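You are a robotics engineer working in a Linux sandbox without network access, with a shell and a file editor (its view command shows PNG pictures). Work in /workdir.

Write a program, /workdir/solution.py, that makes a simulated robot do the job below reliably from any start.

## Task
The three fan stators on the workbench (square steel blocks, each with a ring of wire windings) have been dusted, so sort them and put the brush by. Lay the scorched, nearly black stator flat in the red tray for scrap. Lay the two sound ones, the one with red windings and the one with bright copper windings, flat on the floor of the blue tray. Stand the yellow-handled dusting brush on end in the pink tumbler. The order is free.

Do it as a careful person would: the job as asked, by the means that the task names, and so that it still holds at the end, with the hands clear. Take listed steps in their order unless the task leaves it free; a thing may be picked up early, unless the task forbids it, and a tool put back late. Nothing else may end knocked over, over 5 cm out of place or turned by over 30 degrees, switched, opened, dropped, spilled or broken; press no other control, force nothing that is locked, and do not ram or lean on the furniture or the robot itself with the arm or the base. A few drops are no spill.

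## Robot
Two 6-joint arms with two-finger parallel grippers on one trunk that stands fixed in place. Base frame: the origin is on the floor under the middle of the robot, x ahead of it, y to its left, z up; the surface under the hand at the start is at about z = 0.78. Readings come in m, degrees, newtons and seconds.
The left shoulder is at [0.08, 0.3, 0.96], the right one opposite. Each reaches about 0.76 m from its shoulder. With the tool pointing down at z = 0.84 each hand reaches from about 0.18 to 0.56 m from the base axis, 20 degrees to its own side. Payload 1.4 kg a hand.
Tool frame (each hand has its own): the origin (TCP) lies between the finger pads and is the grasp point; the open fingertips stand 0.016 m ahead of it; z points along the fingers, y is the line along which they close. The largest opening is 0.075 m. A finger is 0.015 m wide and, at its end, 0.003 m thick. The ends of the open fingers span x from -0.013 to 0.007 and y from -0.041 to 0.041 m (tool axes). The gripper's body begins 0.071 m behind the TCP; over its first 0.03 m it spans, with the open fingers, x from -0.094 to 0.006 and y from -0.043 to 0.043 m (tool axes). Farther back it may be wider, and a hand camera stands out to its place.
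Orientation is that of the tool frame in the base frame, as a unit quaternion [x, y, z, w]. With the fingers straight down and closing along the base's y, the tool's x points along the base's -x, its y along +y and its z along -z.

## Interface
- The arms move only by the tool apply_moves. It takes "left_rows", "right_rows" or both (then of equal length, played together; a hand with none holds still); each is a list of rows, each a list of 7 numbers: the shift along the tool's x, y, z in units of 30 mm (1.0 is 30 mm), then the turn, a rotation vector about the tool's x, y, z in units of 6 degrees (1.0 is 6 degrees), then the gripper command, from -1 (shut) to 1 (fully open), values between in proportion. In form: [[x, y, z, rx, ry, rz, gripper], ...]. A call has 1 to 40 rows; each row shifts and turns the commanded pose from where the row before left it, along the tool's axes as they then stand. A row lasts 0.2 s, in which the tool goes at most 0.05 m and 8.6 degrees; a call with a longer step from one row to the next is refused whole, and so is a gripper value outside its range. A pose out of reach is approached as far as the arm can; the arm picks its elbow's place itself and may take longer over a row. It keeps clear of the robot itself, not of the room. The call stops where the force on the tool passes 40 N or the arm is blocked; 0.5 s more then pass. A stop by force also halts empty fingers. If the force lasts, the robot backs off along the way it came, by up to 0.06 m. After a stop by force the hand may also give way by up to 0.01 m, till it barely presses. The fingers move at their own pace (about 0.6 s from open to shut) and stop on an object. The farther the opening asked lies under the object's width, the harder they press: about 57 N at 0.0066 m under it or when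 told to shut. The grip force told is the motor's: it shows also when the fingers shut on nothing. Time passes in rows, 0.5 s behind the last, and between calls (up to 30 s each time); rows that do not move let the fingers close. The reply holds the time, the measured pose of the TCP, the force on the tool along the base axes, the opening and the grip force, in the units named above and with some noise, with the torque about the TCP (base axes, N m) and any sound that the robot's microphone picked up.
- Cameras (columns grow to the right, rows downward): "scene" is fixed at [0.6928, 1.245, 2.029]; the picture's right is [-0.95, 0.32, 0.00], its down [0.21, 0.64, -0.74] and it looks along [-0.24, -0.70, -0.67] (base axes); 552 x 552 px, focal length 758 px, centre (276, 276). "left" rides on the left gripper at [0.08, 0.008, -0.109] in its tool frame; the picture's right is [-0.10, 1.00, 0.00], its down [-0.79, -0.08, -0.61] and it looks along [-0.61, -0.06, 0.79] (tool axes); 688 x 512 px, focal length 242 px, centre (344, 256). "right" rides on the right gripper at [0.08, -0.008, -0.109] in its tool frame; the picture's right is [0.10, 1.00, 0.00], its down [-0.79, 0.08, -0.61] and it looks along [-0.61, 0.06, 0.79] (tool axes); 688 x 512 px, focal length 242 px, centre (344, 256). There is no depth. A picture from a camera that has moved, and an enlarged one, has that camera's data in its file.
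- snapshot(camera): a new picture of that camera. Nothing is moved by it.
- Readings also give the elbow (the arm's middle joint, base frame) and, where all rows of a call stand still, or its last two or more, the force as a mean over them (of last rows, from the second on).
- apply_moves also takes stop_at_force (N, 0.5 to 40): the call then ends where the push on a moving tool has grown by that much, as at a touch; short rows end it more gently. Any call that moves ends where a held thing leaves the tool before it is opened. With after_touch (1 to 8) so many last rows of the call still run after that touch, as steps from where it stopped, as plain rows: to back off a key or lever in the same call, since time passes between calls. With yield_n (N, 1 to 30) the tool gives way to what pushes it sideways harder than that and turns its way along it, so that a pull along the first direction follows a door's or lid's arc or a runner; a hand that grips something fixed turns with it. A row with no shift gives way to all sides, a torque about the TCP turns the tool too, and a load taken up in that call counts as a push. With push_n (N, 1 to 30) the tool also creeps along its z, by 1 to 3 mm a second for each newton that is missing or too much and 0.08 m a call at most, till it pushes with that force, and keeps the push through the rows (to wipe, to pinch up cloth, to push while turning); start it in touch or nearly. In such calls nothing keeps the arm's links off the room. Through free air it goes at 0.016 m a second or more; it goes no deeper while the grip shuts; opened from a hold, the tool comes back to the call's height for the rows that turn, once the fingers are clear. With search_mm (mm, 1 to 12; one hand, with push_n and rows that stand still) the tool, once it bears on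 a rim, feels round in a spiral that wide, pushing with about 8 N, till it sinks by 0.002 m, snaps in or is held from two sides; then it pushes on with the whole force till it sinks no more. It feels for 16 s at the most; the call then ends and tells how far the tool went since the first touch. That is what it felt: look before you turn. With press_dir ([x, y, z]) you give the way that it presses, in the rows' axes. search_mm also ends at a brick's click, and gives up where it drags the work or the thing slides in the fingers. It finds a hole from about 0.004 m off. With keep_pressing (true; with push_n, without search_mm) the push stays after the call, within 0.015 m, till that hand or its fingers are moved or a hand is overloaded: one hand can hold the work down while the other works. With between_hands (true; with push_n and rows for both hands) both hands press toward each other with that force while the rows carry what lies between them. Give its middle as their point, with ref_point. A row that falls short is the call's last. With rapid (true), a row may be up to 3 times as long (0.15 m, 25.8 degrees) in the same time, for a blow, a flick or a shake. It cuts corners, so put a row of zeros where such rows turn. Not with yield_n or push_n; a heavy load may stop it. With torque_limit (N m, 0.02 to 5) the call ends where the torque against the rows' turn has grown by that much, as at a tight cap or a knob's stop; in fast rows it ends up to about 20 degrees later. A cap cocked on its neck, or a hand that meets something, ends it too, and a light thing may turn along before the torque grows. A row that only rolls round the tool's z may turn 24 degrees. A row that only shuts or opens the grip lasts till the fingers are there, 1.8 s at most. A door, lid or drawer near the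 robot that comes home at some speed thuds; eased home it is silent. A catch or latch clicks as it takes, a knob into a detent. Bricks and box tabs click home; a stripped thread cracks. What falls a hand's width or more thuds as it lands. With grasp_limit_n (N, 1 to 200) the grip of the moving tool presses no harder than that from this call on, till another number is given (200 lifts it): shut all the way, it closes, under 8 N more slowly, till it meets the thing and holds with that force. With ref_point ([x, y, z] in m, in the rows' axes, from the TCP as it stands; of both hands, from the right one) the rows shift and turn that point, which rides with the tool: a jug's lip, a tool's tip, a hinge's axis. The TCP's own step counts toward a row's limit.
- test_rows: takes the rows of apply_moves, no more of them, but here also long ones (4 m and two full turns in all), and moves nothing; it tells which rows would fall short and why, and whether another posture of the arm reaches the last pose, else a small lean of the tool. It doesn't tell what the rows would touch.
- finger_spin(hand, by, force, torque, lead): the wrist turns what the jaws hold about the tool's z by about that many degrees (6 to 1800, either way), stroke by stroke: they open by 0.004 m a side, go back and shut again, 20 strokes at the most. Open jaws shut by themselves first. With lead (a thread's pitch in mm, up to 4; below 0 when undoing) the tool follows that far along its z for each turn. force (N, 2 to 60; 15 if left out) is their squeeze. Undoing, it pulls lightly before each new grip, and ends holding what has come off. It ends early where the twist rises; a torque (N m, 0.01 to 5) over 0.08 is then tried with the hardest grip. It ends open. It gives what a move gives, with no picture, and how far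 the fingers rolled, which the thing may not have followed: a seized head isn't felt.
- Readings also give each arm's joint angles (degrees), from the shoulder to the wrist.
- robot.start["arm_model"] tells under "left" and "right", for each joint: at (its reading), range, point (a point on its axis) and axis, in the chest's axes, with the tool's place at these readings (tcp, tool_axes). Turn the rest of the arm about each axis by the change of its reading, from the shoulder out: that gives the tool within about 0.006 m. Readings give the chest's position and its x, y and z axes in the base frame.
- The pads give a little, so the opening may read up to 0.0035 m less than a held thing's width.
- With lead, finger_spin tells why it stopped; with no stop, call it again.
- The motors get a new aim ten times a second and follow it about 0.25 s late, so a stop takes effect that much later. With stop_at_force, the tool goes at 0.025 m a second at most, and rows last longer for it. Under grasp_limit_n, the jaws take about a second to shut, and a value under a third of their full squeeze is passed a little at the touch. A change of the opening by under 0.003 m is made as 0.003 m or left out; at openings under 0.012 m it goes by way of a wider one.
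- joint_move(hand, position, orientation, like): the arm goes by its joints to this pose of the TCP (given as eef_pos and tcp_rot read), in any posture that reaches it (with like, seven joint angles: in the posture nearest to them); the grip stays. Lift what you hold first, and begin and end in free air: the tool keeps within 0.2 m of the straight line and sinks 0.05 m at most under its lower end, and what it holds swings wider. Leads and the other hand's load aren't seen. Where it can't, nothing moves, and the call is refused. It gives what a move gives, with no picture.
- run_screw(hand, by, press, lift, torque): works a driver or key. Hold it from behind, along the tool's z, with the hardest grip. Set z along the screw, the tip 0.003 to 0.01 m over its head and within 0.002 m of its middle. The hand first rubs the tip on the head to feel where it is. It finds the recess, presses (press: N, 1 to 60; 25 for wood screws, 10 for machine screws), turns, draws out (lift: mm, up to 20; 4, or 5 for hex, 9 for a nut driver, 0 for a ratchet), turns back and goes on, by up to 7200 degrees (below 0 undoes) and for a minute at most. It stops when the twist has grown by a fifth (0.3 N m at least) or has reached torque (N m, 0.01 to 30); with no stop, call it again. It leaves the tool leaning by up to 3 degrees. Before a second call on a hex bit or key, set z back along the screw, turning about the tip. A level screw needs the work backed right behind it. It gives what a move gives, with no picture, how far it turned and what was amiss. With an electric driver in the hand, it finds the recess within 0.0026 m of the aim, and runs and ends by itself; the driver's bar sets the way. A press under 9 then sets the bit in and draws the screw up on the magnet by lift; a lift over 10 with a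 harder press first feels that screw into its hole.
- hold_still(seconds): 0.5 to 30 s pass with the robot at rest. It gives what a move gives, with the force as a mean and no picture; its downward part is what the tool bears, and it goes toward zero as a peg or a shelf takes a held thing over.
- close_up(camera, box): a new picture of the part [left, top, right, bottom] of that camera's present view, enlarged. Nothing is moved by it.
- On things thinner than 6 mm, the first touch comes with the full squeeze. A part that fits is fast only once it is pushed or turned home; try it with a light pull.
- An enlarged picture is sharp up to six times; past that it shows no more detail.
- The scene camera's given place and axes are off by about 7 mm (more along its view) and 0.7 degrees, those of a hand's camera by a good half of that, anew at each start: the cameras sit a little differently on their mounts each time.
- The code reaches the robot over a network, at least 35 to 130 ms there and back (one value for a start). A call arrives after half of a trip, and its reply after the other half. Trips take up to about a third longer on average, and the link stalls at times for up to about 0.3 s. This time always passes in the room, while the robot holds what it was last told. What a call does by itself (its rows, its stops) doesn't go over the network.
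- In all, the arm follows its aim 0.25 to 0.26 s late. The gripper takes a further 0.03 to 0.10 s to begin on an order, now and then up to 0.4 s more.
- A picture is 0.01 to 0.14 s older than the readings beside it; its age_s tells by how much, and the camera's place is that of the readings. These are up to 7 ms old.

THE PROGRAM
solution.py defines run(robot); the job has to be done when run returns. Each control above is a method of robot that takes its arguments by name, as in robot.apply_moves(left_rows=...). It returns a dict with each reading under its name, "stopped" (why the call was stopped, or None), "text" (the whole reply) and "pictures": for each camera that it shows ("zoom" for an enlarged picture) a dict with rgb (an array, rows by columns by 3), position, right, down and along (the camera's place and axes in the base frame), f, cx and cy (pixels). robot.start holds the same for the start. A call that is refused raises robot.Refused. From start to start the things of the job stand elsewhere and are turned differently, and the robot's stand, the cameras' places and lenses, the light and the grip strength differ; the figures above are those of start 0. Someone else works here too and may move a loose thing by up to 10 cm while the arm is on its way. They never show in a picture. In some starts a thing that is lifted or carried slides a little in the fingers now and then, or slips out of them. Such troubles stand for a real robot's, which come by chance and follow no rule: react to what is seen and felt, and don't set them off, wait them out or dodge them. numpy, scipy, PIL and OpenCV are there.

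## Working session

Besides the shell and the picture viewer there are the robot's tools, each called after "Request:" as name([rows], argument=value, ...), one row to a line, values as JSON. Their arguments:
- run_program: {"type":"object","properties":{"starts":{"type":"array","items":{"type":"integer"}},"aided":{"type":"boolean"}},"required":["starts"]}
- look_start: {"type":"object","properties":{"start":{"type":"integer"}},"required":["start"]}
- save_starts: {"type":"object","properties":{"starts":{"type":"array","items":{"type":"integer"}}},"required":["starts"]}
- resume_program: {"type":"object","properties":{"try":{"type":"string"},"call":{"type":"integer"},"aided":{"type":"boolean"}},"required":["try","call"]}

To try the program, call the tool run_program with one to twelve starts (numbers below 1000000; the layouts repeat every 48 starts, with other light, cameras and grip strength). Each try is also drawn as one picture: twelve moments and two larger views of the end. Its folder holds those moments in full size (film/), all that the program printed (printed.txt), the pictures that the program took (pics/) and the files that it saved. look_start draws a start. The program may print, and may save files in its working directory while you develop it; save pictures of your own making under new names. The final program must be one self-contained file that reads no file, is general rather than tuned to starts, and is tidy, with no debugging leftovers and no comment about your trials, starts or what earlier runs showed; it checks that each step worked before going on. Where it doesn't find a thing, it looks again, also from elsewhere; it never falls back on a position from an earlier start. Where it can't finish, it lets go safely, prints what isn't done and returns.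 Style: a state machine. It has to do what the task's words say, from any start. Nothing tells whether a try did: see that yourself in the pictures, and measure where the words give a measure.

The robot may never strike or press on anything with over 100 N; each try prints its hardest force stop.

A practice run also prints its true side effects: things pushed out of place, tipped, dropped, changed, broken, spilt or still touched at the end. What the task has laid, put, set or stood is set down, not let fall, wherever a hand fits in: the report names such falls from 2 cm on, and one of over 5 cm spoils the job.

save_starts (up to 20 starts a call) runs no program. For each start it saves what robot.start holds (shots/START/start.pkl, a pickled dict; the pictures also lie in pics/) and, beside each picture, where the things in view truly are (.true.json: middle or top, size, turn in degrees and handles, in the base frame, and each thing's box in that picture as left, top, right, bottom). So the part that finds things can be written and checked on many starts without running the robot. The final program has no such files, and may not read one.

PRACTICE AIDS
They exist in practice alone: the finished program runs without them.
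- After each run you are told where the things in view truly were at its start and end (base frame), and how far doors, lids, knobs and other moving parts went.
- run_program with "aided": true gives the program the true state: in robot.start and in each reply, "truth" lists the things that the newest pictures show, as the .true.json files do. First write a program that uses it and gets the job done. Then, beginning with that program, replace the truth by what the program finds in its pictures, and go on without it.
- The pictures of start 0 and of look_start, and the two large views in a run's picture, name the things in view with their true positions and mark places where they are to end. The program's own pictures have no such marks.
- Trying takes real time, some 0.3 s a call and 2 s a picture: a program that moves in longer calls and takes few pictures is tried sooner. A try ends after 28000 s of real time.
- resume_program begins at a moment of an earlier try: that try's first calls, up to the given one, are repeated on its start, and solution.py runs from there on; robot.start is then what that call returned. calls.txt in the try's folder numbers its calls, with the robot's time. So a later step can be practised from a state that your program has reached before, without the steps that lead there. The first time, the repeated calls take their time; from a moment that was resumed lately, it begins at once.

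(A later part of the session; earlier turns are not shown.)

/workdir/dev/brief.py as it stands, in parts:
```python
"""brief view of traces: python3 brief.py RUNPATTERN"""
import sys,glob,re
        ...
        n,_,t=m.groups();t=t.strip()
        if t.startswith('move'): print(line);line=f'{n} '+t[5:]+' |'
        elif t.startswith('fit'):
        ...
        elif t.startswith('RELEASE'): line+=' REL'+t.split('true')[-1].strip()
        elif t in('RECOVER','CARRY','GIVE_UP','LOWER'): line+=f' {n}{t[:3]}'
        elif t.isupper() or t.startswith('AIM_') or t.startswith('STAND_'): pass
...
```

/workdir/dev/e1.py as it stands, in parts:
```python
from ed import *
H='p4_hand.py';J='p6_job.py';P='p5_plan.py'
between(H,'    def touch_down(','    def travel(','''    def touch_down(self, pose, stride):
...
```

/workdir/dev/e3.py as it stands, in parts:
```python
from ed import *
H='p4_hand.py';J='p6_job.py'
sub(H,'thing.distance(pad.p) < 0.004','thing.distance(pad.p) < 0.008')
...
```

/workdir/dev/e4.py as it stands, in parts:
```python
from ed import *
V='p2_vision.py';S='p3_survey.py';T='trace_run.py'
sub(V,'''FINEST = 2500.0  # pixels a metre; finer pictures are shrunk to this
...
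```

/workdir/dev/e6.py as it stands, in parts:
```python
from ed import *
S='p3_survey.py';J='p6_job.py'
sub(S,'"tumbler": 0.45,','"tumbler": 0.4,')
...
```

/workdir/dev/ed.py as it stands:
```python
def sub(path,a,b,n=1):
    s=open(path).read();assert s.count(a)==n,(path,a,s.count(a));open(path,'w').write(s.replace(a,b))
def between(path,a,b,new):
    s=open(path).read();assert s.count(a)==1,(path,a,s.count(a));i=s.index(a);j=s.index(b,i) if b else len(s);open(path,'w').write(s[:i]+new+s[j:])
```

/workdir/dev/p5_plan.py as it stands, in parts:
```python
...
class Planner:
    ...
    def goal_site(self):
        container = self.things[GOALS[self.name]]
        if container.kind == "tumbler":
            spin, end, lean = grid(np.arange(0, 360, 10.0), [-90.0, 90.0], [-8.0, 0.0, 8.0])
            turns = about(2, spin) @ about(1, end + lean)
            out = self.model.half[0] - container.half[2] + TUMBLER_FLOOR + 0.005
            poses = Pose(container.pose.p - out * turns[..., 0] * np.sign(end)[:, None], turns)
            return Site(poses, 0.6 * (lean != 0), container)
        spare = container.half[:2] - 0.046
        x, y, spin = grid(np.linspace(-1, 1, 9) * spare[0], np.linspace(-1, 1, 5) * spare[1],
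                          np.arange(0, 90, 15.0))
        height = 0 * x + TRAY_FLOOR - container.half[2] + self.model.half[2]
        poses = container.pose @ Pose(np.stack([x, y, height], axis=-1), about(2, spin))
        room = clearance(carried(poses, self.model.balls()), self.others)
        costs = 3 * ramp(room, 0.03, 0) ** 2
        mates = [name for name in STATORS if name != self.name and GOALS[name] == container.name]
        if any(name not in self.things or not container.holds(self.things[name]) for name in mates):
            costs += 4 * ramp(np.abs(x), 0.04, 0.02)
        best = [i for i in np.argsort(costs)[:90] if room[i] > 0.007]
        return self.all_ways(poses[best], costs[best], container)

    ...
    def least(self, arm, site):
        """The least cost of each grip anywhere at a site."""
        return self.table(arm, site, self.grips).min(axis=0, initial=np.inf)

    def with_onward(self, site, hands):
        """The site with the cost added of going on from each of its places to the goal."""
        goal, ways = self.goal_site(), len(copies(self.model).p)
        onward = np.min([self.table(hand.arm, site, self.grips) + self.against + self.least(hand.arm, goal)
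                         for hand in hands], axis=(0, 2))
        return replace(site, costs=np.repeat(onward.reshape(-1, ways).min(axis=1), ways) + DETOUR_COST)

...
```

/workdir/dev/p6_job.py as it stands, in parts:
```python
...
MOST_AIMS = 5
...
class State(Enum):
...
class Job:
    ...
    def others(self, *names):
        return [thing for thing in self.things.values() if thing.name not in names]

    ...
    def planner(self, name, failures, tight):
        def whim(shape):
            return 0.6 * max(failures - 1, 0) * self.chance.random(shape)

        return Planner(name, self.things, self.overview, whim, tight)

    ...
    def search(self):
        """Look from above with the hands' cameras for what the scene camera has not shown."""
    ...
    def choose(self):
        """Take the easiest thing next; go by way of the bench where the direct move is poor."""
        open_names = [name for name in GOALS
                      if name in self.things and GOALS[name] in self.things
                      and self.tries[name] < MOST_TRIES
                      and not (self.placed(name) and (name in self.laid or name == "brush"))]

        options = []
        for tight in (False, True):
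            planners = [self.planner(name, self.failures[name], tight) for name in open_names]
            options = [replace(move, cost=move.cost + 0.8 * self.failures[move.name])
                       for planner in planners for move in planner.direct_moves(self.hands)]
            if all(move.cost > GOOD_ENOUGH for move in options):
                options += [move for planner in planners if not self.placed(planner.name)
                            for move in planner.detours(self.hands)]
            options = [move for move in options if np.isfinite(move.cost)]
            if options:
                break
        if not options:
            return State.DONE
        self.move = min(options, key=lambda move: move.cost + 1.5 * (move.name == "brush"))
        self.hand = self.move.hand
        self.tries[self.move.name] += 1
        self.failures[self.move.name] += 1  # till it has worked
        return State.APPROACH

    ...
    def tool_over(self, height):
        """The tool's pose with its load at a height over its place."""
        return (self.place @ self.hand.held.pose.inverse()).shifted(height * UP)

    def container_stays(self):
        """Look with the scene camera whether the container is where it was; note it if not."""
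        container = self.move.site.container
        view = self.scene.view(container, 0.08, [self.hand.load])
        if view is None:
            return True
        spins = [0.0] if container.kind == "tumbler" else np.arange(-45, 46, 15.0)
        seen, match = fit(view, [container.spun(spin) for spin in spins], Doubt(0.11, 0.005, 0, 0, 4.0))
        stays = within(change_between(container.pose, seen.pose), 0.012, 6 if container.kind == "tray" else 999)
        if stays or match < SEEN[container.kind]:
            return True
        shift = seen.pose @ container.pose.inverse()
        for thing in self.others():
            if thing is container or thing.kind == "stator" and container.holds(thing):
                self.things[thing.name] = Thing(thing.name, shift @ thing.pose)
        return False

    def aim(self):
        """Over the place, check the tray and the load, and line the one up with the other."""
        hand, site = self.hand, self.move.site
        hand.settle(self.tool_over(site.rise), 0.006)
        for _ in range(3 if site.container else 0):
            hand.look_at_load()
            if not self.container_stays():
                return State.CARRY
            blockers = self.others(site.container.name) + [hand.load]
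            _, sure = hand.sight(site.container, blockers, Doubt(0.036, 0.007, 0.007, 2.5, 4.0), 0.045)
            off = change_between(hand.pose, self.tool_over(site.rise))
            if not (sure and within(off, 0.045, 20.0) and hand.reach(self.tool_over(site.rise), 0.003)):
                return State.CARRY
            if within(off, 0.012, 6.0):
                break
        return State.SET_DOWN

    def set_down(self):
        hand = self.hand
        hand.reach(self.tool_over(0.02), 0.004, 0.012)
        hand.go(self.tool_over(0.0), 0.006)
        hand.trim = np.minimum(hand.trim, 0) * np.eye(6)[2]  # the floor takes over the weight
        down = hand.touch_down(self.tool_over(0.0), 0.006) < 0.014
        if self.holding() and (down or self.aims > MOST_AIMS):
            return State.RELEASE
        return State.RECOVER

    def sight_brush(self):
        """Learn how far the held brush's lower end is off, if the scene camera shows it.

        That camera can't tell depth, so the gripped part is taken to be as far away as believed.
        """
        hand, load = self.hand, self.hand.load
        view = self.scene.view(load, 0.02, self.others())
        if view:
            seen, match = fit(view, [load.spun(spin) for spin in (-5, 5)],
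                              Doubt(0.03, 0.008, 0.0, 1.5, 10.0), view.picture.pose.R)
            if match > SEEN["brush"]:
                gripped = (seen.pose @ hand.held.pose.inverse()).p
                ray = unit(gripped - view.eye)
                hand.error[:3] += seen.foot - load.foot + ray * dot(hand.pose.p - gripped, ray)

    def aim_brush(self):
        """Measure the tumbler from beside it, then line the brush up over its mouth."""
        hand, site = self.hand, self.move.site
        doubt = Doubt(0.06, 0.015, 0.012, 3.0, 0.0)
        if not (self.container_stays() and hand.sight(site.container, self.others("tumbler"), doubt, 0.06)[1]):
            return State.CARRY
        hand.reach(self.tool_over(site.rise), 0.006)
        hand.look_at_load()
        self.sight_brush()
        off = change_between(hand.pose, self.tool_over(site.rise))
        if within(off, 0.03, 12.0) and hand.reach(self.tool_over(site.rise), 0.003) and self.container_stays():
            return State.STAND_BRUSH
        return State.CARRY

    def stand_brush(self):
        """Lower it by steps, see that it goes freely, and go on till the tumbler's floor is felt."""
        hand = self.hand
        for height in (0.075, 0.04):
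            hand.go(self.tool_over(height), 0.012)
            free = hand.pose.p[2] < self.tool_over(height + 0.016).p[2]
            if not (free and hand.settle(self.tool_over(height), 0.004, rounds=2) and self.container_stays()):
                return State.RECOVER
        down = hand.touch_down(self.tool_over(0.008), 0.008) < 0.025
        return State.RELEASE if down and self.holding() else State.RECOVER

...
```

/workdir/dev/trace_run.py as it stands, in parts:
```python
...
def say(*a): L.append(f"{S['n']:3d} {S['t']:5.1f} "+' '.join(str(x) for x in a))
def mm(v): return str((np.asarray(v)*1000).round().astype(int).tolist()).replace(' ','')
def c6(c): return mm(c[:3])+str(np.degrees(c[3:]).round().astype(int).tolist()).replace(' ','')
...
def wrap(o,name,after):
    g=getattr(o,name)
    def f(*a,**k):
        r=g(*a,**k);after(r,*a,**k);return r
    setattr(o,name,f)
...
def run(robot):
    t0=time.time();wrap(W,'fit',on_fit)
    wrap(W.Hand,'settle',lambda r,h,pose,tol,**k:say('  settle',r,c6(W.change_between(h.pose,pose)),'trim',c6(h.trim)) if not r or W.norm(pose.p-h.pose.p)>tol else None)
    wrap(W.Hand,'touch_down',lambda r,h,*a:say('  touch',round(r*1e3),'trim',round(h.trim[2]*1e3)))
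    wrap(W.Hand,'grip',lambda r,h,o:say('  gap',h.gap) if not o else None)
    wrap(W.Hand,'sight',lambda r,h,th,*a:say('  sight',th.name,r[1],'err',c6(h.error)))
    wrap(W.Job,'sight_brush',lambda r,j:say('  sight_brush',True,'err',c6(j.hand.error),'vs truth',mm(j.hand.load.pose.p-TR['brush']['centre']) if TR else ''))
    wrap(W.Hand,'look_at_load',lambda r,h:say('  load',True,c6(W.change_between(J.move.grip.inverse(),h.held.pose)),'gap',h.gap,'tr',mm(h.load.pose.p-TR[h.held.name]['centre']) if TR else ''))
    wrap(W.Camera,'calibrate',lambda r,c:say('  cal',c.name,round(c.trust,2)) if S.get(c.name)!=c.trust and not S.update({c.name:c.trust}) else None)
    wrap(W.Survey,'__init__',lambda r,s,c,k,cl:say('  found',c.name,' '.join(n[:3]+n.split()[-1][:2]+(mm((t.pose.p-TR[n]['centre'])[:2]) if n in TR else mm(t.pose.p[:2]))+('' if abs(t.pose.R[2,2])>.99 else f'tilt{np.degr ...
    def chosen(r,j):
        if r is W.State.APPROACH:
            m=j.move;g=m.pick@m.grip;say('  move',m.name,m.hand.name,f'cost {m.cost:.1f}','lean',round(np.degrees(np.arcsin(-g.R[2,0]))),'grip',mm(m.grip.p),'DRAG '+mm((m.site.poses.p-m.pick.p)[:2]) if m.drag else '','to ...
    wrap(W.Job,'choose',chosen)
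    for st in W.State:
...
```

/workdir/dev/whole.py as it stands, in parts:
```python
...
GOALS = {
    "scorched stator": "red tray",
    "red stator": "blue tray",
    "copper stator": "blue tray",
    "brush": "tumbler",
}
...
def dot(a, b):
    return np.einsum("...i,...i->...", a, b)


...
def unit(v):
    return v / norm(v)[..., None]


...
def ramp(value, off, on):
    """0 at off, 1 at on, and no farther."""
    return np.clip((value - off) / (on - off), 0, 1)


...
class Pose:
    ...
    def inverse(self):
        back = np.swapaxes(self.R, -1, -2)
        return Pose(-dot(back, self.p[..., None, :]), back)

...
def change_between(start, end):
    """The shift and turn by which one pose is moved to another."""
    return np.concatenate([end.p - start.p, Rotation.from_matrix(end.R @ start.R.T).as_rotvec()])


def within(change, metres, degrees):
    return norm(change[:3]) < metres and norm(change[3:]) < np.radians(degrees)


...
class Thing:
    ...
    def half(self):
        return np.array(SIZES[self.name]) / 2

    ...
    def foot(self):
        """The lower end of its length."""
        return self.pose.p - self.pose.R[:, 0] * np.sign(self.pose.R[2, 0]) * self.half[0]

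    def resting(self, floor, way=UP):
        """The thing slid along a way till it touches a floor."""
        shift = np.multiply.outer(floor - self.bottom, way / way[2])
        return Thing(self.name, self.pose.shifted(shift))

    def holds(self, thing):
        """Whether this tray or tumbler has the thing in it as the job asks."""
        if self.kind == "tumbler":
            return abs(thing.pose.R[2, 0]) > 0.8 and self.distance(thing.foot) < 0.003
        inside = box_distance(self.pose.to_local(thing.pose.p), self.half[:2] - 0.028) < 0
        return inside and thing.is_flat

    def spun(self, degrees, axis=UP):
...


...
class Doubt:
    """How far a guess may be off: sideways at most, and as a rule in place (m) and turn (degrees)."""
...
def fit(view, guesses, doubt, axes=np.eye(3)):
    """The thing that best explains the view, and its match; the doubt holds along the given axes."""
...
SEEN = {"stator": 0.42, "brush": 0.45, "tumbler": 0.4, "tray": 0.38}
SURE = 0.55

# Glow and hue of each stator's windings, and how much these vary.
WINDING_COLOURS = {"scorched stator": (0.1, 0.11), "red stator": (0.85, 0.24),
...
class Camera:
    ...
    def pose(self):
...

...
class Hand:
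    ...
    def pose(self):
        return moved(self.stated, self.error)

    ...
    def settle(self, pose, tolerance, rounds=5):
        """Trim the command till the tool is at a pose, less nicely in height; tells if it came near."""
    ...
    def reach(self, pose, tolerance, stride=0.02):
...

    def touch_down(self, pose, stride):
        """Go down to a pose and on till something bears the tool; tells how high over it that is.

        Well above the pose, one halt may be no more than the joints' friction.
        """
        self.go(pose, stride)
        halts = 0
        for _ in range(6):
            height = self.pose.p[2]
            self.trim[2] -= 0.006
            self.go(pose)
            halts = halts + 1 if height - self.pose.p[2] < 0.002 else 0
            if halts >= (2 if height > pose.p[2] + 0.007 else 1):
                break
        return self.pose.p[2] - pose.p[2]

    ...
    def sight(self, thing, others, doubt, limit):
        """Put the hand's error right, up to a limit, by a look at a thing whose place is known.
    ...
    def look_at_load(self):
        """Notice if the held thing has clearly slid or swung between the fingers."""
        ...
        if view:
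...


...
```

```bash
cd /workdir/dev; python3 - <<'E'
import pickle,numpy as np
for n,s,F,q in pickle.load(open('/workdir/runs/024_start113/forces.pkl','rb')):
    if 59<n<65 or 145<n<152: print(n,s,np.round(F),np.round(q))
from ed import *
between('p1_body.py','''        """The lower end of its length."""''','    def resting','''        """The middle of its lower end; a brush has that at an end of its length."""
        axis = 0 if self.kind == "brush" else 2
        return self.pose.p - self.pose.R[:, axis] * np.sign(self.pose.R[2, axis]) * self.half[axis]

''')
sub('p3_survey.py','SURE = 0.55\n','SURE = 0.55\nSEEN_IN_HAND = {"stator": 0.3, "brush": 0.45}\n')
sub('p5_plan.py','''            costs += 4 * ramp(np.abs(x), 0.04, 0.02)
        best = [i for i in np.argsort(costs)[:90] if room[i] > 0.007]
''','''            gaps = np.maximum(np.abs(x[:, None] - x), np.abs(y[:, None] - y)) - 2 * self.model.half[0]
            costs += 2 * (costs + 3 * ramp(gaps, 0.03, 0) ** 2).min(axis=1)  # room for the next one
        best = [i for i in np.argsort(costs)[:90] if room[i] > (0.004 if self.tight else 0.007)]
''')
sub('p5_plan.py','''    def with_onward(''','''    def goal_is_full(self, hands):
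        return not any(np.isfinite(self.least(hand.arm, self.goal_site())).any() for hand in hands)

    def with_onward(''')
sub('p6_job.py','''        if not options:
            return State.DONE
''','''        if not options:  # what fills a tray that is still needed gets laid anew
            full = [GOALS[planner.name] for planner in planners if planner.goal_is_full(self.hands)]
            in_the_way = {name for name in self.laid if GOALS[name] in full}
            self.laid -= in_the_way
            return State.CHOOSE if in_the_way else State.DONE
''')
between('p6_job.py','    def container_stays(self):','    def set_down','''    def container_stays(self):
        """Look with the scene camera whether the container is where it was; note it if not."""
        container = self.move.site.container
        view = container and self.scene.view(container, 0.08, [self.hand.load])
        if view is None:
            return True
        is_round = container.kind == "tumbler"
        guesses = [container.spun(spin) for spin in ([0.0] if is_round else np.arange(-45, 46, 15.0))]
        seen, match = fit(view, guesses, Doubt(0.11, 0.005, 0, 0, 4.0))
        change = change_between(container.pose, seen.pose)
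        if within(change, 0.012, np.inf if is_round else 6.0) or match < SEEN[container.kind]:
            return True
        shift = seen.pose @ container.pose.inverse()
        for thing in self.others():
            if thing is container or thing.kind == "stator" and container.holds(thing):
                self.things[thing.name] = Thing(thing.name, shift @ thing.pose)
        return False

    def sight_container(self, doubt, limit):
        """Put the hand's error right by its own camera's look at the container; tells if it could."""
        container = self.move.site.container
        blockers = self.others(container.name) + [self.hand.load]
        return self.hand.sight(container, blockers, doubt, limit)[1]

    def sight_load(self):
        """Learn how far the load's lower end is off; tells if the scene camera shows it.

        That camera can't tell depth, so the gripped part is taken to be as far away as believed.
        """
        hand, load = self.hand, self.hand.load
        view = self.scene.view(load, 0.02, self.others())
        if view is None:
            return False
        seen, match = fit(view, [load.spun(spin) for spin in (-5, 5)],
                          Doubt(0.03, 0.008, 0.0, 1.5, 10.0), view.picture.pose.R)
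        if match < SEEN_IN_HAND[load.kind]:
            return False
        gripped = (seen.pose @ hand.held.pose.inverse()).p
        ray = unit(gripped - view.eye)
        hand.error[:3] += seen.foot - load.foot + ray * dot(hand.pose.p - gripped, ray)
        return True

    def aim(self):
        """Over the place, check the tray and the load, and line the one up with the other."""
        hand, site = self.hand, self.move.site
        hand.settle(self.tool_over(site.rise), 0.006)
        for _ in range(3 if self.aims <= MOST_AIMS else 0):
            hand.look_at_load()
            if not self.container_stays():
                return State.CARRY
            sure = not site.container or self.sight_container(Doubt(0.036, 0.007, 0.007, 2.5, 4.0), 0.045)
            sure |= self.sight_load()
            off = change_between(hand.pose, self.tool_over(site.rise))
            if not (sure and within(off, 0.045, 20.0) and hand.reach(self.tool_over(site.rise), 0.003)):
                return State.CARRY
            if within(off, 0.012, 6.0):
                break
        return State.SET_DOWN

''')
between('p6_job.py','    def sight_brush(self):','    def stand_brush','''    def aim_brush(self):
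        """Measure the tumbler from beside it, then line the brush up over its mouth."""
        hand, rise = self.hand, self.move.site.rise
        if not (self.container_stays() and self.sight_container(Doubt(0.06, 0.015, 0.012, 3.0, 0.0), 0.06)):
            return State.CARRY
        hand.reach(self.tool_over(rise), 0.006)
        hand.look_at_load()
        self.sight_load()
        near = within(change_between(hand.pose, self.tool_over(rise)), 0.03, 12.0)
        if near and hand.reach(self.tool_over(rise), 0.003) and self.container_stays():
            return State.STAND_BRUSH
        return State.CARRY

''')
sub('p6_job.py','hand.touch_down(self.tool_over(0.008), 0.008) < 0.025','hand.touch_down(self.tool_over(0.0), 0.008) < 0.025')
sub('p4_hand.py','pose.p[2] + 0.007 else 1','pose.p[2] + 0.005 else 1')
sub('trace_run.py',"""wrap(W.Job,'sight_brush',lambda r,j:say('  sight_brush',True,'err',c6(j.hand.error),'vs truth',mm(j.hand.load.pose.p-TR['brush']['centre']) if TR else ''))""","""wrap(W.Job,'sight_load',lambda r,j:say('  sight_brush',r,'err',c6(j.hand.error),'vs truth',mm(j.hand.load.pose.p-TR[j.move.name]['centre']) if TR else ''))""")
sub('brief.py',"""' sb:'+t.split()[1][0]+re.search(r'err (\\[.*?\\])',t).group(1)+t.split""","""' s'+t.split()[1][0]+t.split""")
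sub('brief.py',"""elif t in('RECOVER','CARRY','GIVE_UP','LOWER')""","""elif t=='CARRY' and 'LIFT' in ''.join(LL[i-2:i]): pass
        elif t in('RECOVER','CARRY','GIVE_UP','LOWER')""")
sub('brief.py',"""line=f'{n} '+t[5:]+' |'""","""line=f'{n} '+re.sub(r' stator|cost |lean |grip |\\[0,0,4\\] | tray|ight|eft',"",t[5:])+' |'""")
E
python3 build.py; awk 'length>110' whole.py; python3 t26.py 2>&1 | cut -c1-90 | tr '\n' ';'
```

```text
60 approach [ 2. -2.  1.] [29. 47.  0. 71. 64. 88. 72.]
61 approach [ 0. -2. -2.] [29. 47.  0. 71. 64. 88. 72.]
62 approach [-0. -1. -3.] [29. 47.  0. 71. 64. 88. 72.]
63 grasp [ 5. -2.  9.] [29. 47.  0. 73. 59. 88. 72.]
64 recover [-1.  0. -3.] [29. 45.  0. 66. 69. 88. 72.]
146 approach [-6.  3. -0.] [28. 47.  0. 70. 64. 88. 72.]
147 grasp [-1.  1.  3.] [29. 50.  0. 72. 59. 88. 72.]
148 grasp [-1.  0. -0.] [28. 50.  0. 74. 58. 88. 72.]
149 grasp [-0.  0. -1.] [29. 50.  0. 74. 58. 88. 72.]
150 grasp [ 0.  0. -1.] [29. 50.  0. 74. 58. 88. 72.]
151 grasp [ 3. -2. -0.] [29. 50.  0. 74. 58. 88. 72.]
1838 lines
7 bruL3.4/10  1s;8 copR3.6/50  1s;15 redR3.8/45D[-72,-19]  2s;20 copR3.4/45 bruR3.6/15  1s;21 bruR3.0/15  1s;23 bruL2.5/30S copR4.7/55D[-101,-27]  3s;24 redR3.6/50  1s;27 copR3.7/45D[-116,-31]  2s;29 copR3.0/50  1s;32 bruR1.9/0S  1s;35 bruR2.8/15  1s;36 copL2.7/40S  2s;37 bruL1.9/5S copL4.7/50D[-26,-15] redR8.4/55D[-120,0]  5s;38 bruR1.9/0S  1s;41 bruR2.3/25S copL3.9/45D[-104,-60]  3s;44 copR4.8/50D[-23,-87]  2s;45 copR3.0/35D[-42,-42]  2s;46 copL4.6/50D[-85,-85]  2s;
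```

```bash
cd /workdir/dev; ls; cat mode.txt; cat build.py; wc -l p*.py; cat ../solution.py | head -80
```

```text
__pycache__
brief.py
build.py
camfix.pkl
common.py
e1.py
e2.py
e3.py
e4.py
e5.py
e6.py
ed.py
exp1.py
feat0.py
fits.py
kin.py
kin2.py
mode.txt
mont.py
p1_body.py
p2_vision.py
p3_survey.py
p4_hand.py
p5_plan.py
p6_job.py
probe1.py
rt.py
show.py
t1.py
t10.py
t11.py
t12.py
t13.py
t14.py
t15.py
t16.py
t17.py
t18.py
t19.py
t2.py
t20.py
t21.py
t22.py
t23.py
t24.py
t25.py
t26.py
t27.py
t28.py
t29.py
t3.py
t30.py
t31.py
t32.py
t33.py
t34.py
t35.py
t36.py
t37.py
t38.py
t39.py
t4.py
t40.py
t41.py
t42.py
t43.py
t44.py
t45.py
t46.py
t47.py
t48.py
t49.py
t5.py
t50.py
t51.py
t52.py
t53.py
t6.py
t7.py
t8.py
t9.py
tab.py
tab2.py
trace_run.py
vt.py
whole.py
all
import sys
parts=['p1_body','p2_vision','p3_survey','p4_hand','p5_plan','p6_job']
out=''
for p in parts:
    s=open(f'/workdir/dev/{p}.py').read()
    out+=s if p==parts[0] else '\n\n'+s.split('#--\n',1)[1].lstrip('\n')
open('/workdir/dev/whole.py','w').write(out)
if 'final' in sys.argv: open('/workdir/solution.py','w').write(out)
else: open('/workdir/solution.py','w').write("import sys\nsys.path.insert(0,'/workdir/dev')\nfrom trace_run import run\n")
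print(len(out.splitlines()),'lines')
  356 p1_body.py
  406 p2_vision.py
  221 p3_survey.py
  237 p4_hand.py
  209 p5_plan.py
  413 p6_job.py
   28 probe1.py
 1870 total
import sys
sys.path.insert(0,'/workdir/dev')
from trace_run import run
```

```bash
cd /workdir/dev; cat p6_job.py
```

```text
from p5_plan import *
#--

# ---------------------------------------------------------------- the job

GRIP_WIDTHS = {"stator": (0.055, 0.0635), "brush": (0.008, 0.034)}
MOST_TRIES = 8
MOST_AIMS = 5
MOST_STOPS = 15
MOST_SEARCHES = 2
GOOD_ENOUGH = 4.0
LOOKOUTS = [(0.48, 0.0), (0.42, -0.3), (0.42, 0.3), (0.12, -0.55), (0.12, 0.55)]


class State(Enum):
    START = auto()
    SURVEY = auto()
    SEARCH = auto()
    CHOOSE = auto()
    APPROACH = auto()
    DRAG = auto()
    GRASP = auto()
    LIFT = auto()
    CARRY = auto()
    AIM = auto()
    SET_DOWN = auto()
    AIM_BRUSH = auto()
    STAND_BRUSH = auto()
    RELEASE = auto()
    RECOVER = auto()
    GIVE_UP = auto()
    DONE = auto()


class Job:
    """The state machine. Each state is a method that gives the next state."""

    def __init__(self, robot):
        self.hands = [Hand(robot, "left"), Hand(robot, "right")]
        self.scene = Camera(robot, "scene", watched=self.hands)
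        self.hand = self.hands[0]  # the one at work
        self.things = {}           # where each thing was last seen
        self.clues = {}            # where a missing thing was lost from view
        self.in_view = set()       # the things that the scene camera has shown where they are
        self.laid = set()          # the things that were set down gently at their goals
        self.tries, self.failures, self.searches = Counter(), Counter(), Counter()
        self.stops = self.aims = 0
        self.overview = self.move = self.place = None
        self.chance = np.random.default_rng(0)

    def run(self):
        state = State.START
        while state is not State.DONE:
            try:
                state = getattr(self, state.name.lower())()
            except Exception as reason:  # whatever went wrong, the hand must not be left as it is
                print(f"Stopped in {state.name}: {reason!r}")
                self.stops += 1
                if state is State.GIVE_UP:
                    break
                state = State.RECOVER if self.stops <= MOST_STOPS else State.GIVE_UP
        undone = [f"the {name} is not in the {GOALS[name]}" for name in GOALS if not self.placed(name)]
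        print("Not done: " + "; ".join(undone) if undone else "All done.")

    # ---- what is known

    def others(self, *names):
        return [thing for thing in self.things.values() if thing.name not in names]

    def placed(self, name):
        container = self.things.get(GOALS[name])
        return name in self.things and bool(container) and container.holds(self.things[name])

    def forget(self, name, clue):
        self.things.pop(name, None)
        self.in_view.discard(name)
        self.clues[name] = clue

    def planner(self, name, failures, tight):
        def whim(shape):
            return 0.6 * max(failures - 1, 0) * self.chance.random(shape)

        return Planner(name, self.things, self.overview, whim, tight)

    def holding(self):
        return bool(self.hand.held) and self.hand.gap > 0.005

    # ---- finding the things

    def start(self):
        for self.hand in self.hands:
            if self.hand.pose.p[2] < BENCH + 0.17:
                self.hand.go(self.hand.pose.shifted(0.09 * UP), 0.04)
            self.hand.park([], BENCH + 0.1)
        return State.SURVEY

    def survey(self):
        """Look with the scene camera, and again if the arms can be parked more out of its way."""
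        for _ in range(3):
            for self.hand in self.hands:
                self.hand.park(self.others())
            self.scene.calibrate()
            survey = Survey(self.scene, self.things, self.clues)
            self.overview = survey.overview
            for name in self.in_view - set(survey.found):
                self.forget(name, self.things[name].pose.p)
            self.things.update(survey.found)
            self.in_view = set(survey.found)
            for hand in self.hands if self.things else ():
                hand.choose_parking(self.others(), self.overview.eye)
            if all(hand.parked for hand in self.hands):
                break
        return State.SEARCH

    def search(self):
        """Look from above with the hands' cameras for what the scene camera has not shown."""
        missing = [name for name in SIZES if name not in self.things and self.searches[name] < MOST_SEARCHES]
        self.searches.update(missing)
        clues = [self.clues[name][:2] for name in missing if name in self.clues]
        for spot in clues + LOOKOUTS:
            if all(name in self.things for name in missing):
                break
            self.hand = self.hands[int(spot[1] < 0)]
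            way = np.array(spot) - self.hand.arm.base[:2]
            heading = np.degrees(np.arctan2(way[1], way[0]))
            out = np.clip(norm(way) - 0.1, 0.22, 0.5)
            lean = np.clip(np.degrees(np.arctan2(norm(way) - out + 0.11, 0.3)) - 15, 10, 45)
            lookout = Pose(self.hand.arm.base + about(2, heading) @ [out, 0, 0.04], tool_axes(heading, lean))
            self.hand.travel(lookout, self.others(), BENCH + 0.1)
            self.hand.camera.calibrate()
            self.things = {**Survey(self.hand.camera, self.things, self.clues).found, **self.things}
            self.hand.park(self.others(), BENCH + 0.1)
        self.searches -= Counter(list(self.things))
        return State.CHOOSE

    def choose(self):
        """Take the easiest thing next; go by way of the bench where the direct move is poor."""
        open_names = [name for name in GOALS
                      if name in self.things and GOALS[name] in self.things
                      and self.tries[name] < MOST_TRIES
                      and not (self.placed(name) and (name in self.laid or name == "brush"))]

        options = []
        for tight in (False, True):
            planners = [self.planner(name, self.failures[name], tight) for name in open_names]
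            options = [replace(move, cost=move.cost + 0.8 * self.failures[move.name])
                       for planner in planners for move in planner.direct_moves(self.hands)]
            if all(move.cost > GOOD_ENOUGH for move in options):
                options += [move for planner in planners if not self.placed(planner.name)
                            for move in planner.detours(self.hands)]
            options = [move for move in options if np.isfinite(move.cost)]
            if options:
                break
        if not options:  # what fills a tray that is still needed gets laid anew
            full = [GOALS[planner.name] for planner in planners if planner.goal_is_full(self.hands)]
            in_the_way = {name for name in self.laid if GOALS[name] in full}
            self.laid -= in_the_way
            return State.CHOOSE if in_the_way else State.DONE
        self.move = min(options, key=lambda move: move.cost + 1.5 * (move.name == "brush"))
        self.hand = self.move.hand
        self.tries[self.move.name] += 1
        self.failures[self.move.name] += 1  # till it has worked
        return State.APPROACH

    # ---- taking up

    def approach(self):
        """Come down over the thing in two steps, with a look after each."""
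        hand, name = self.hand, self.move.name
        thing, grasp = self.things[name], self.move.pick @ self.move.grip
        hand.opening = OPENINGS[thing.kind]
        hand.travel(grasp.shifted(HOVER * UP), self.others())
        hand.camera.calibrate()
        near = 0.035 if thing.kind == "stator" else 0.025
        for height, tolerance, doubt, limit in ((HOVER, 0.006, Doubt(0.04, 0.008, 0.007, 3.0, 4.0), 0.035),
                                                (near, 0.002, Doubt(0.012, 0.002, 0.002, 1.0, 1.5), 0.014)):
            if not hand.reach(grasp.shifted(height * UP), tolerance):
                return State.RECOVER
            seen, in_place = hand.sight(thing, self.others(name), doubt, limit)
            if not in_place:
                self.forget(name, thing.pose.p)
                if seen:
                    seen = levelled(seen, hand.pose.p)
                    self.things[name] = seen.resting(floor_at(seen.pose.p, self.others()))
                return State.RECOVER
        if not hand.settle(grasp.shifted(near * UP), 0.0015):
            return State.RECOVER
        return State.DRAG if self.move.drag else State.GRASP

    def drag(self):
        """Hook the shut fingers into a far stator's bore and draw it nearer."""
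        hand, move = self.hand, self.move
        hand.grip(0.0)
        if hand.touch_down(move.pick @ move.grip, 0.008) < 0.01:
            hand.go(move.site.poses @ move.grip, 0.008)
            self.things[move.name] = Thing(move.name, move.site.poses)
            self.failures[move.name] = 0
        hand.trim[:] = 0
        hand.go(hand.pose.shifted(HOVER * UP), 0.012)
        return State.SURVEY

    def grasp(self):
        hand, name = self.hand, self.move.name
        thing, grasp = self.things[name], self.move.pick @ self.move.grip
        hand.trim[2] = min(hand.trim[2], 0)
        if thing.kind == "stator":
            hand.go(grasp, 0.008)
            if hand.pose.p[2] < grasp.p[2] + 0.02:
                hand.settle(grasp, 0.002, rounds=3)
            if hand.pose.p[2] > grasp.p[2] + 0.009:  # a finger has landed on something
                return State.RECOVER
        else:
            hand.touch_down(grasp, 0.006)  # the fingertips rest on the bench
        hand.grip(0.0)
        narrowest, widest = GRIP_WIDTHS[thing.kind]
        if not narrowest < hand.gap < widest:
            hand.grip(OPENINGS[thing.kind])
            return State.RECOVER
        hand.held = Thing(name, self.move.grip.inverse())
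        self.forget(name, thing.pose.p)
        self.laid.discard(name)
        self.aims = 0
        return State.LIFT

    def lift(self):
        """Raise the thing, but first draw it out if the trunk overhangs it."""
        hand, load = self.hand, self.hand.load
        shifts = np.multiply.outer(np.arange(0, 0.07, 0.01), circle(12)).reshape(-1, 3)
        balls = np.concatenate([hand.balls(), carried(load.pose, load.balls())])
        room = clearance(carried(ORIGIN.shifted(shifts), balls), self.others())
        headroom = clearance(carried(load.pose.shifted(shifts + 0.04 * UP), load.balls()), [])
        shift = shifts[((headroom > 0.008) & (room >= min(room[0], 0.005))).argmax()]
        start = (self.move.pick @ self.move.grip).shifted(shift)
        hand.trim[2] = 0.015 if load.kind == "stator" else 0.0
        if shift.any():
            hand.go(start.shifted(0.006 * UP), 0.008)
        in_tray = floor_at(load.pose.p, self.others()) > BENCH
        hand.reach(start.shifted((HOVER if in_tray else 0.045) * UP), 0.008, 0.012)
        return State.CARRY

    # ---- setting down

    def carry(self):
        """Choose the place for the thing as it really sits in the hand, and go over it."""
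        hand, move = self.hand, self.move
        if not self.holding():
            return State.RECOVER
        hand.look_at_load()
        self.aims += 1
        planner, self.place = self.planner(move.name, self.aims - 1, tight=True), None
        if self.aims <= MOST_AIMS:
            if move.site.container:
                move.site = planner.goal_site()
            self.place = planner.best_place(hand, move.site)
        if self.place is None:
            move.site = planner.bench_site()
            self.place = planner.best_place(hand, move.site)
        if self.place is None:
            back = Thing(move.name, move.pick @ move.grip @ hand.held.pose).resting(BENCH)
            self.place = back.pose
        over = self.tool_over(move.site.rise)
        if move.site.in_tumbler:
            hand.travel(hand.vantage(over.shifted(0.02 * UP), move.site.container), self.others())
            return State.AIM_BRUSH
        hand.travel(over, self.others())
        return State.AIM

    def tool_over(self, height):
        """The tool's pose with its load at a height over its place."""
        return (self.place @ self.hand.held.pose.inverse()).shifted(height * UP)

    def container_stays(self):
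        """Look with the scene camera whether the container is where it was; note it if not."""
        container = self.move.site.container
        view = container and self.scene.view(container, 0.08, [self.hand.load])
        if view is None:
            return True
        is_round = container.kind == "tumbler"
        guesses = [container.spun(spin) for spin in ([0.0] if is_round else np.arange(-45, 46, 15.0))]
        seen, match = fit(view, guesses, Doubt(0.11, 0.005, 0, 0, 4.0))
        change = change_between(container.pose, seen.pose)
        if within(change, 0.012, np.inf if is_round else 6.0) or match < SEEN[container.kind]:
            return True
        shift = seen.pose @ container.pose.inverse()
        for thing in self.others():
            if thing is container or thing.kind == "stator" and container.holds(thing):
                self.things[thing.name] = Thing(thing.name, shift @ thing.pose)
        return False

    def sight_container(self, doubt, limit):
        """Put the hand's error right by its own camera's look at the container; tells if it could."""
        container = self.move.site.container
        blockers = self.others(container.name) + [self.hand.load]
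        return self.hand.sight(container, blockers, doubt, limit)[1]

    def sight_load(self):
        """Learn how far the load's lower end is off; tells if the scene camera shows it.

        That camera can't tell depth, so the gripped part is taken to be as far away as believed.
        """
        hand, load = self.hand, self.hand.load
        view = self.scene.view(load, 0.02, self.others())
        if view is None:
            return False
        seen, match = fit(view, [load.spun(spin) for spin in (-5, 5)],
                          Doubt(0.03, 0.008, 0.0, 1.5, 10.0), view.picture.pose.R)
        if match < SEEN_IN_HAND[load.kind]:
            return False
        gripped = (seen.pose @ hand.held.pose.inverse()).p
        ray = unit(gripped - view.eye)
        hand.error[:3] += seen.foot - load.foot + ray * dot(hand.pose.p - gripped, ray)
        return True

    def aim(self):
        """Over the place, check the tray and the load, and line the one up with the other."""
        hand, site = self.hand, self.move.site
        hand.settle(self.tool_over(site.rise), 0.006)
        for _ in range(3 if self.aims <= MOST_AIMS else 0):
            hand.look_at_load()
            if not self.container_stays():
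                return State.CARRY
            sure = not site.container or self.sight_container(Doubt(0.036, 0.007, 0.007, 2.5, 4.0), 0.045)
            sure |= self.sight_load()
            off = change_between(hand.pose, self.tool_over(site.rise))
            if not (sure and within(off, 0.045, 20.0) and hand.reach(self.tool_over(site.rise), 0.003)):
                return State.CARRY
            if within(off, 0.012, 6.0):
                break
        return State.SET_DOWN

    def set_down(self):
        hand = self.hand
        hand.reach(self.tool_over(0.02), 0.004, 0.012)
        hand.go(self.tool_over(0.0), 0.006)
        hand.trim = np.minimum(hand.trim, 0) * np.eye(6)[2]  # the floor takes over the weight
        down = hand.touch_down(self.tool_over(0.0), 0.006) < 0.014
        if self.holding() and (down or self.aims > MOST_AIMS):
            return State.RELEASE
        return State.RECOVER

    def aim_brush(self):
        """Measure the tumbler from beside it, then line the brush up over its mouth."""
        hand, rise = self.hand, self.move.site.rise
        if not (self.container_stays() and self.sight_container(Doubt(0.06, 0.015, 0.012, 3.0, 0.0), 0.06)):
            return State.CARRY
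        hand.reach(self.tool_over(rise), 0.006)
        hand.look_at_load()
        self.sight_load()
        near = within(change_between(hand.pose, self.tool_over(rise)), 0.03, 12.0)
        if near and hand.reach(self.tool_over(rise), 0.003) and self.container_stays():
            return State.STAND_BRUSH
        return State.CARRY

    def stand_brush(self):
        """Lower it by steps, see that it goes freely, and go on till the tumbler's floor is felt."""
        hand = self.hand
        for height in (0.075, 0.04):
            hand.go(self.tool_over(height), 0.012)
            free = hand.pose.p[2] < self.tool_over(height + 0.016).p[2]
            if not (free and hand.settle(self.tool_over(height), 0.004, rounds=2) and self.container_stays()):
                return State.RECOVER
        down = hand.touch_down(self.tool_over(0.0), 0.008) < 0.025
        return State.RELEASE if down and self.holding() else State.RECOVER

    def release(self):
        """Open, draw back, and see that the thing has stayed."""
        hand, container = self.hand, self.move.site.container
        thing = Thing(self.move.name, self.place)
        hand.held = None
        hand.grip(FULL_GAP if container else OPENINGS[thing.kind])
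        self.forget(thing.name, thing.pose.p)
        self.failures[thing.name] = 0
        if container:
            self.laid.add(thing.name)
        if self.move.site.in_tumbler:
            back = hand.pose.shifted(0.012 * UP - 0.05 * hand.pose.R[:, 2])
            hand.go(back, 0.012)
            hand.go(back.shifted(0.07 * UP))
        else:
            hand.trim[:] = 0
            hand.go(hand.pose.shifted(HOVER * UP), 0.012)
            if hand.sight(thing, self.others(), Doubt(0.018, 0.005, 0.004, 2.0, 4.0), 0.025)[1]:
                self.things[thing.name] = thing
        return State.SURVEY

    def recover(self):
        """Rise clear; go on carrying what is still held, else look afresh."""
        hand = self.hand
        if self.holding():
            lack = BENCH + self.move.site.rise - hand.load.bottom
            hand.reach(hand.pose.shifted(max(0.02, lack) * UP), 0.008)
            return State.CARRY
        if hand.held:
            self.clues[hand.held.name], hand.held = hand.pose.p, None
            hand.trim[:] = 0
        if hand.pose.p[2] < BENCH + 0.16:
            hand.go(hand.pose.shifted(0.06 * UP), 0.015)
        return State.SURVEY

    def give_up(self):
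        """Lower what is held till it rests, let go and rise clear."""
        hand = self.hand
        if self.holding():
            with suppress(Stopped):
                hand.go(hand.pose.shifted((BENCH - hand.load.bottom) * UP), 0.008)
        with suppress(Stopped):
            hand.grip(FULL_GAP)
            hand.go(hand.pose.shifted(HOVER * UP), 0.015)
        return State.DONE


def run(robot):
    Job(robot).run()
```

```bash
cd /workdir/dev; python3 build.py; cat trace_run.py; cat brief.py
```

```text
1838 lines
"""dev wrapper: runs whole.py, tracing states, fits, plans; the program itself gets no truth"""
import pickle,time,traceback,numpy as np,cv2
import whole as W
NAMES={'scorched fan stator':'scorched stator','red fan stator':'red stator','copper fan stator':'copper stator','yellow dusting brush':'brush','pink tumbler':'tumbler','red tray':'red tray','blue tray':'blue tray'}
L=[];FORCES=[];FITS=[];TR={};S={'t':0,'n':0,'state':''}
def say(*a): L.append(f"{S['n']:3d} {S['t']:5.1f} "+' '.join(str(x) for x in a))
def mm(v): return str((np.asarray(v)*1000).round().astype(int).tolist()).replace(' ','')
def c6(c): return mm(c[:3])+str(np.degrees(c[3:]).round().astype(int).tolist()).replace(' ','')
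class Proxy:
    def __init__(s,r):
        s.r=r;s.start=dict(r.start);s.Refused=r.Refused
        if len(s.start.get('pictures',{}))<3 or 'left_eef_pos' not in s.start:
            s.start=dict(r.hold_still(seconds=0.5));s.start['pictures']={c:r.snapshot(camera=c)['pictures'][c] for c in('scene','left','right')}
        s.note(s.start)
    def note(s,r):
        S['t']=r.get('time_s',S['t'])
        for t in r.get('truth',[]):
            if t['name'] in NAMES and 'centre' in t: TR[NAMES[t['name']]]=t
    def __getattr__(s,k):
        def f(**kw):
            r=getattr(s.r,k)(**kw);S['n']+=1;s.note(r)
            if r.get('stopped'): say('  STOP',r['stopped'][:100])
            if k=='apply_moves':
                h='left' if 'left_rows' in kw else 'right';F=np.linalg.norm(r[h+'_force'])
                if F>25: say('  force',np.round(r[h+'_force']),'q',np.round(r[h+'_joint angles']))
                FORCES.append((S['n'],S['state'],r[h+'_force'],r[h+'_joint angles']))
                if 'hear' in r['text'] or 'sound' in r['text']: say('  sound',[l for l in r['text'].split('\n') if 'hear' in l or 'sound' in l])
            return r
        return f
def wrap(o,name,after):
    g=getattr(o,name)
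    def f(*a,**k):
        r=g(*a,**k);after(r,*a,**k);return r
    setattr(o,name,f)
def on_fit(r,view,guesses,doubt,axes=None):
    th,m=r;FITS.append(dict(n=S['n'],state=S['state'],rgb=cv2.imencode('.jpg',np.clip(view.picture.rgb,0,255).astype(np.uint8),[1,95])[1],pose=(view.picture.pose.p,view.picture.pose.R),f=view.picture.focal,c=view.picture.centre,name=th.name,p=th.pose.p,R=th.pose.R,match=m,guess=[(g.pose.p,g.pose.R) for g in guesses],doubt=tuple(vars(doubt).values()),marks=[(k.feature,k.weight,th.pose.to_world(k.points)) for k in W.marks_in(view,th)],truth=TR.get(th.name)))
    if S['state'] not in('survey','search'): say('  fit',th.name,f'{m:.2f}','d',c6(W.change_between(W.Pose(guesses[0].pose.p,guesses[len(guesses)//2].pose.R),th.pose))[:-1].split('][')[0]+']')
def run(robot):
    t0=time.time();wrap(W,'fit',on_fit)
    wrap(W.Hand,'settle',lambda r,h,pose,tol,**k:say('  settle',r,c6(W.change_between(h.pose,pose)),'trim',c6(h.trim)) if not r or W.norm(pose.p-h.pose.p)>tol else None)
    wrap(W.Hand,'touch_down',lambda r,h,*a:say('  touch',round(r*1e3),'trim',round(h.trim[2]*1e3)))
    wrap(W.Hand,'grip',lambda r,h,o:say('  gap',h.gap) if not o else None)
    wrap(W.Hand,'sight',lambda r,h,th,*a:say('  sight',th.name,r[1],'err',c6(h.error)))
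    wrap(W.Job,'sight_load',lambda r,j:say('  sight_brush',r,'err',c6(j.hand.error),'vs truth',mm(j.hand.load.pose.p-TR[j.move.name]['centre']) if TR else ''))
    wrap(W.Hand,'look_at_load',lambda r,h:say('  load',True,c6(W.change_between(J.move.grip.inverse(),h.held.pose)),'gap',h.gap,'tr',mm(h.load.pose.p-TR[h.held.name]['centre']) if TR else ''))
    wrap(W.Camera,'calibrate',lambda r,c:say('  cal',c.name,round(c.trust,2)) if S.get(c.name)!=c.trust and not S.update({c.name:c.trust}) else None)
    wrap(W.Survey,'__init__',lambda r,s,c,k,cl:say('  found',c.name,' '.join(n[:3]+n.split()[-1][:2]+(mm((t.pose.p-TR[n]['centre'])[:2]) if n in TR else mm(t.pose.p[:2]))+('' if abs(t.pose.R[2,2])>.99 else f'tilt{np.degrees(np.arccos(abs(t.pose.R[2,2]))):.0f}') for n,t in s.found.items())))
    def chosen(r,j):
        if r is W.State.APPROACH:
            m=j.move;g=m.pick@m.grip;say('  move',m.name,m.hand.name,f'cost {m.cost:.1f}','lean',round(np.degrees(np.arcsin(-g.R[2,0]))),'grip',mm(m.grip.p),'DRAG '+mm((m.site.poses.p-m.pick.p)[:2]) if m.drag else '','to',m.site.container and m.site.container.name)
    wrap(W.Job,'choose',chosen)
    for st in W.State:
        n=st.name.lower()
        if n=='done': continue
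        def mk(n,g):
            def f(j):
                S['state']=n;h=j.hand
                say(n.upper(),*(('z',mm([h.load.pose.p[2]-j.place.p[2]]),'true',mm(np.array(TR[j.move.name]['centre'])-j.place.p) if TR else '') if n=='release' else ()));return g(j)
            return f
        setattr(W.Job,n,mk(n,getattr(W.Job,n)))
    try:
        J=W.Job(Proxy(robot));mode=open('/workdir/dev/mode.txt').read().split()
        for n in W.GOALS:
            if 'brush' in mode and n!='brush' or 'stators' in mode and n=='brush': J.tries[n]=99
        J.run()
    except Exception: say(traceback.format_exc());print(traceback.format_exc()[-700:])
    finally:
        open('trace.txt','w').write('\n'.join(L)+'\n');pickle.dump(FITS,open('fits.pkl','wb'));pickle.dump(FORCES,open('forces.pkl','wb'))
        print('calls',S['n'],'t',S['t'],'real',round(time.time()-t0),'tries',dict(J.tries))
"""brief view of traces: python3 brief.py RUNPATTERN"""
import sys,glob,re
for d in sorted(glob.glob('/workdir/runs/'+sys.argv[1])):
    print('==',d.split('/')[-1]);line=''
    LL=open(d+'/trace.txt').readlines()
    for i,l in enumerate(LL):
        m=re.match(r'\s*(\d+)\s+([\d.]+) (.*)',l)
        if not m: print(l.rstrip()[:150]);continue
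        n,_,t=m.groups();t=t.strip()
        if t.startswith('move'): print(line);line=f'{n} '+re.sub(r' stator|cost |lean |grip |\[0,0,4\] | tray|ight|eft',"",t[5:])+' |'
        elif t.startswith('fit'):
            w=t.split();sc=float([x for x in w if re.fullmatch(r'-?\d\.\d\d',x)][0])
            if (sc<0.5 and 'stator' not in t or sc<0.42) and not (i+1<len(LL) and any('load True' in x for x in LL[i+1:i+5]) and LL[i].split()[0] in [x.split()[0] for x in LL[i+1:i+5] if 'load True' in x]): line+=f' {n}fit:{w[1]}{sc}'
        elif t.startswith('found'):
            k=len(t.split())-2;bad=[x for x in t.split()[2:] if 'tilt' in x and not x.startswith('brubr') or max(abs(int(v)) for v in re.search(r'\[(.*)\]',x).group(1).split(','))>9]
            if k<7 or bad: line+=f' {n}found{k}{t.split()[1][0]}:'+','.join(bad)
        elif t.startswith('cal'):
            if float(t.split()[-1])<(0.4 if 'scene' in t else 0.9): line+=' '+t
        elif t.startswith('sight_brush'): line+=' s'+t.split()[1][0]+t.split('truth')[-1].strip()
        elif t.startswith('sight'):
            if 'False' in t: line+=f' {n}sightF:'+t.split()[1]
        elif t.startswith('load'):
            v=[abs(int(x)) for x in re.findall(r'-?\d+',t.split('gap')[0])];t=t.split(' tr')[0]
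            if 'False' in t or max(v[:3])>6 or max(v[3:])>5: line+=f' {n}'+t.replace('True ','').replace(' ','')
        elif t.startswith('settle'):
            if 'False' in t: line+=f' {n}settleF'+t.split()[2]
        elif t.startswith('touch'): line+=' t'+t.split()[1]+'/'+t.split()[3]
        elif t.startswith('gap'): line+=' g'+t.split()[1][3:]
        elif t.startswith('RELEASE'): line+=' REL'+t.split('true')[-1].strip()
        elif t=='CARRY' and 'LIFT' in ''.join(LL[i-2:i]): pass
        elif t in('RECOVER','CARRY','GIVE_UP','LOWER'): line+=f' {n}{t[:3]}'
        elif t.isupper() or t.startswith('AIM_') or t.startswith('STAND_'): pass
        else: line+=f' {n}<{t[:70]}>'
    print(line)
```

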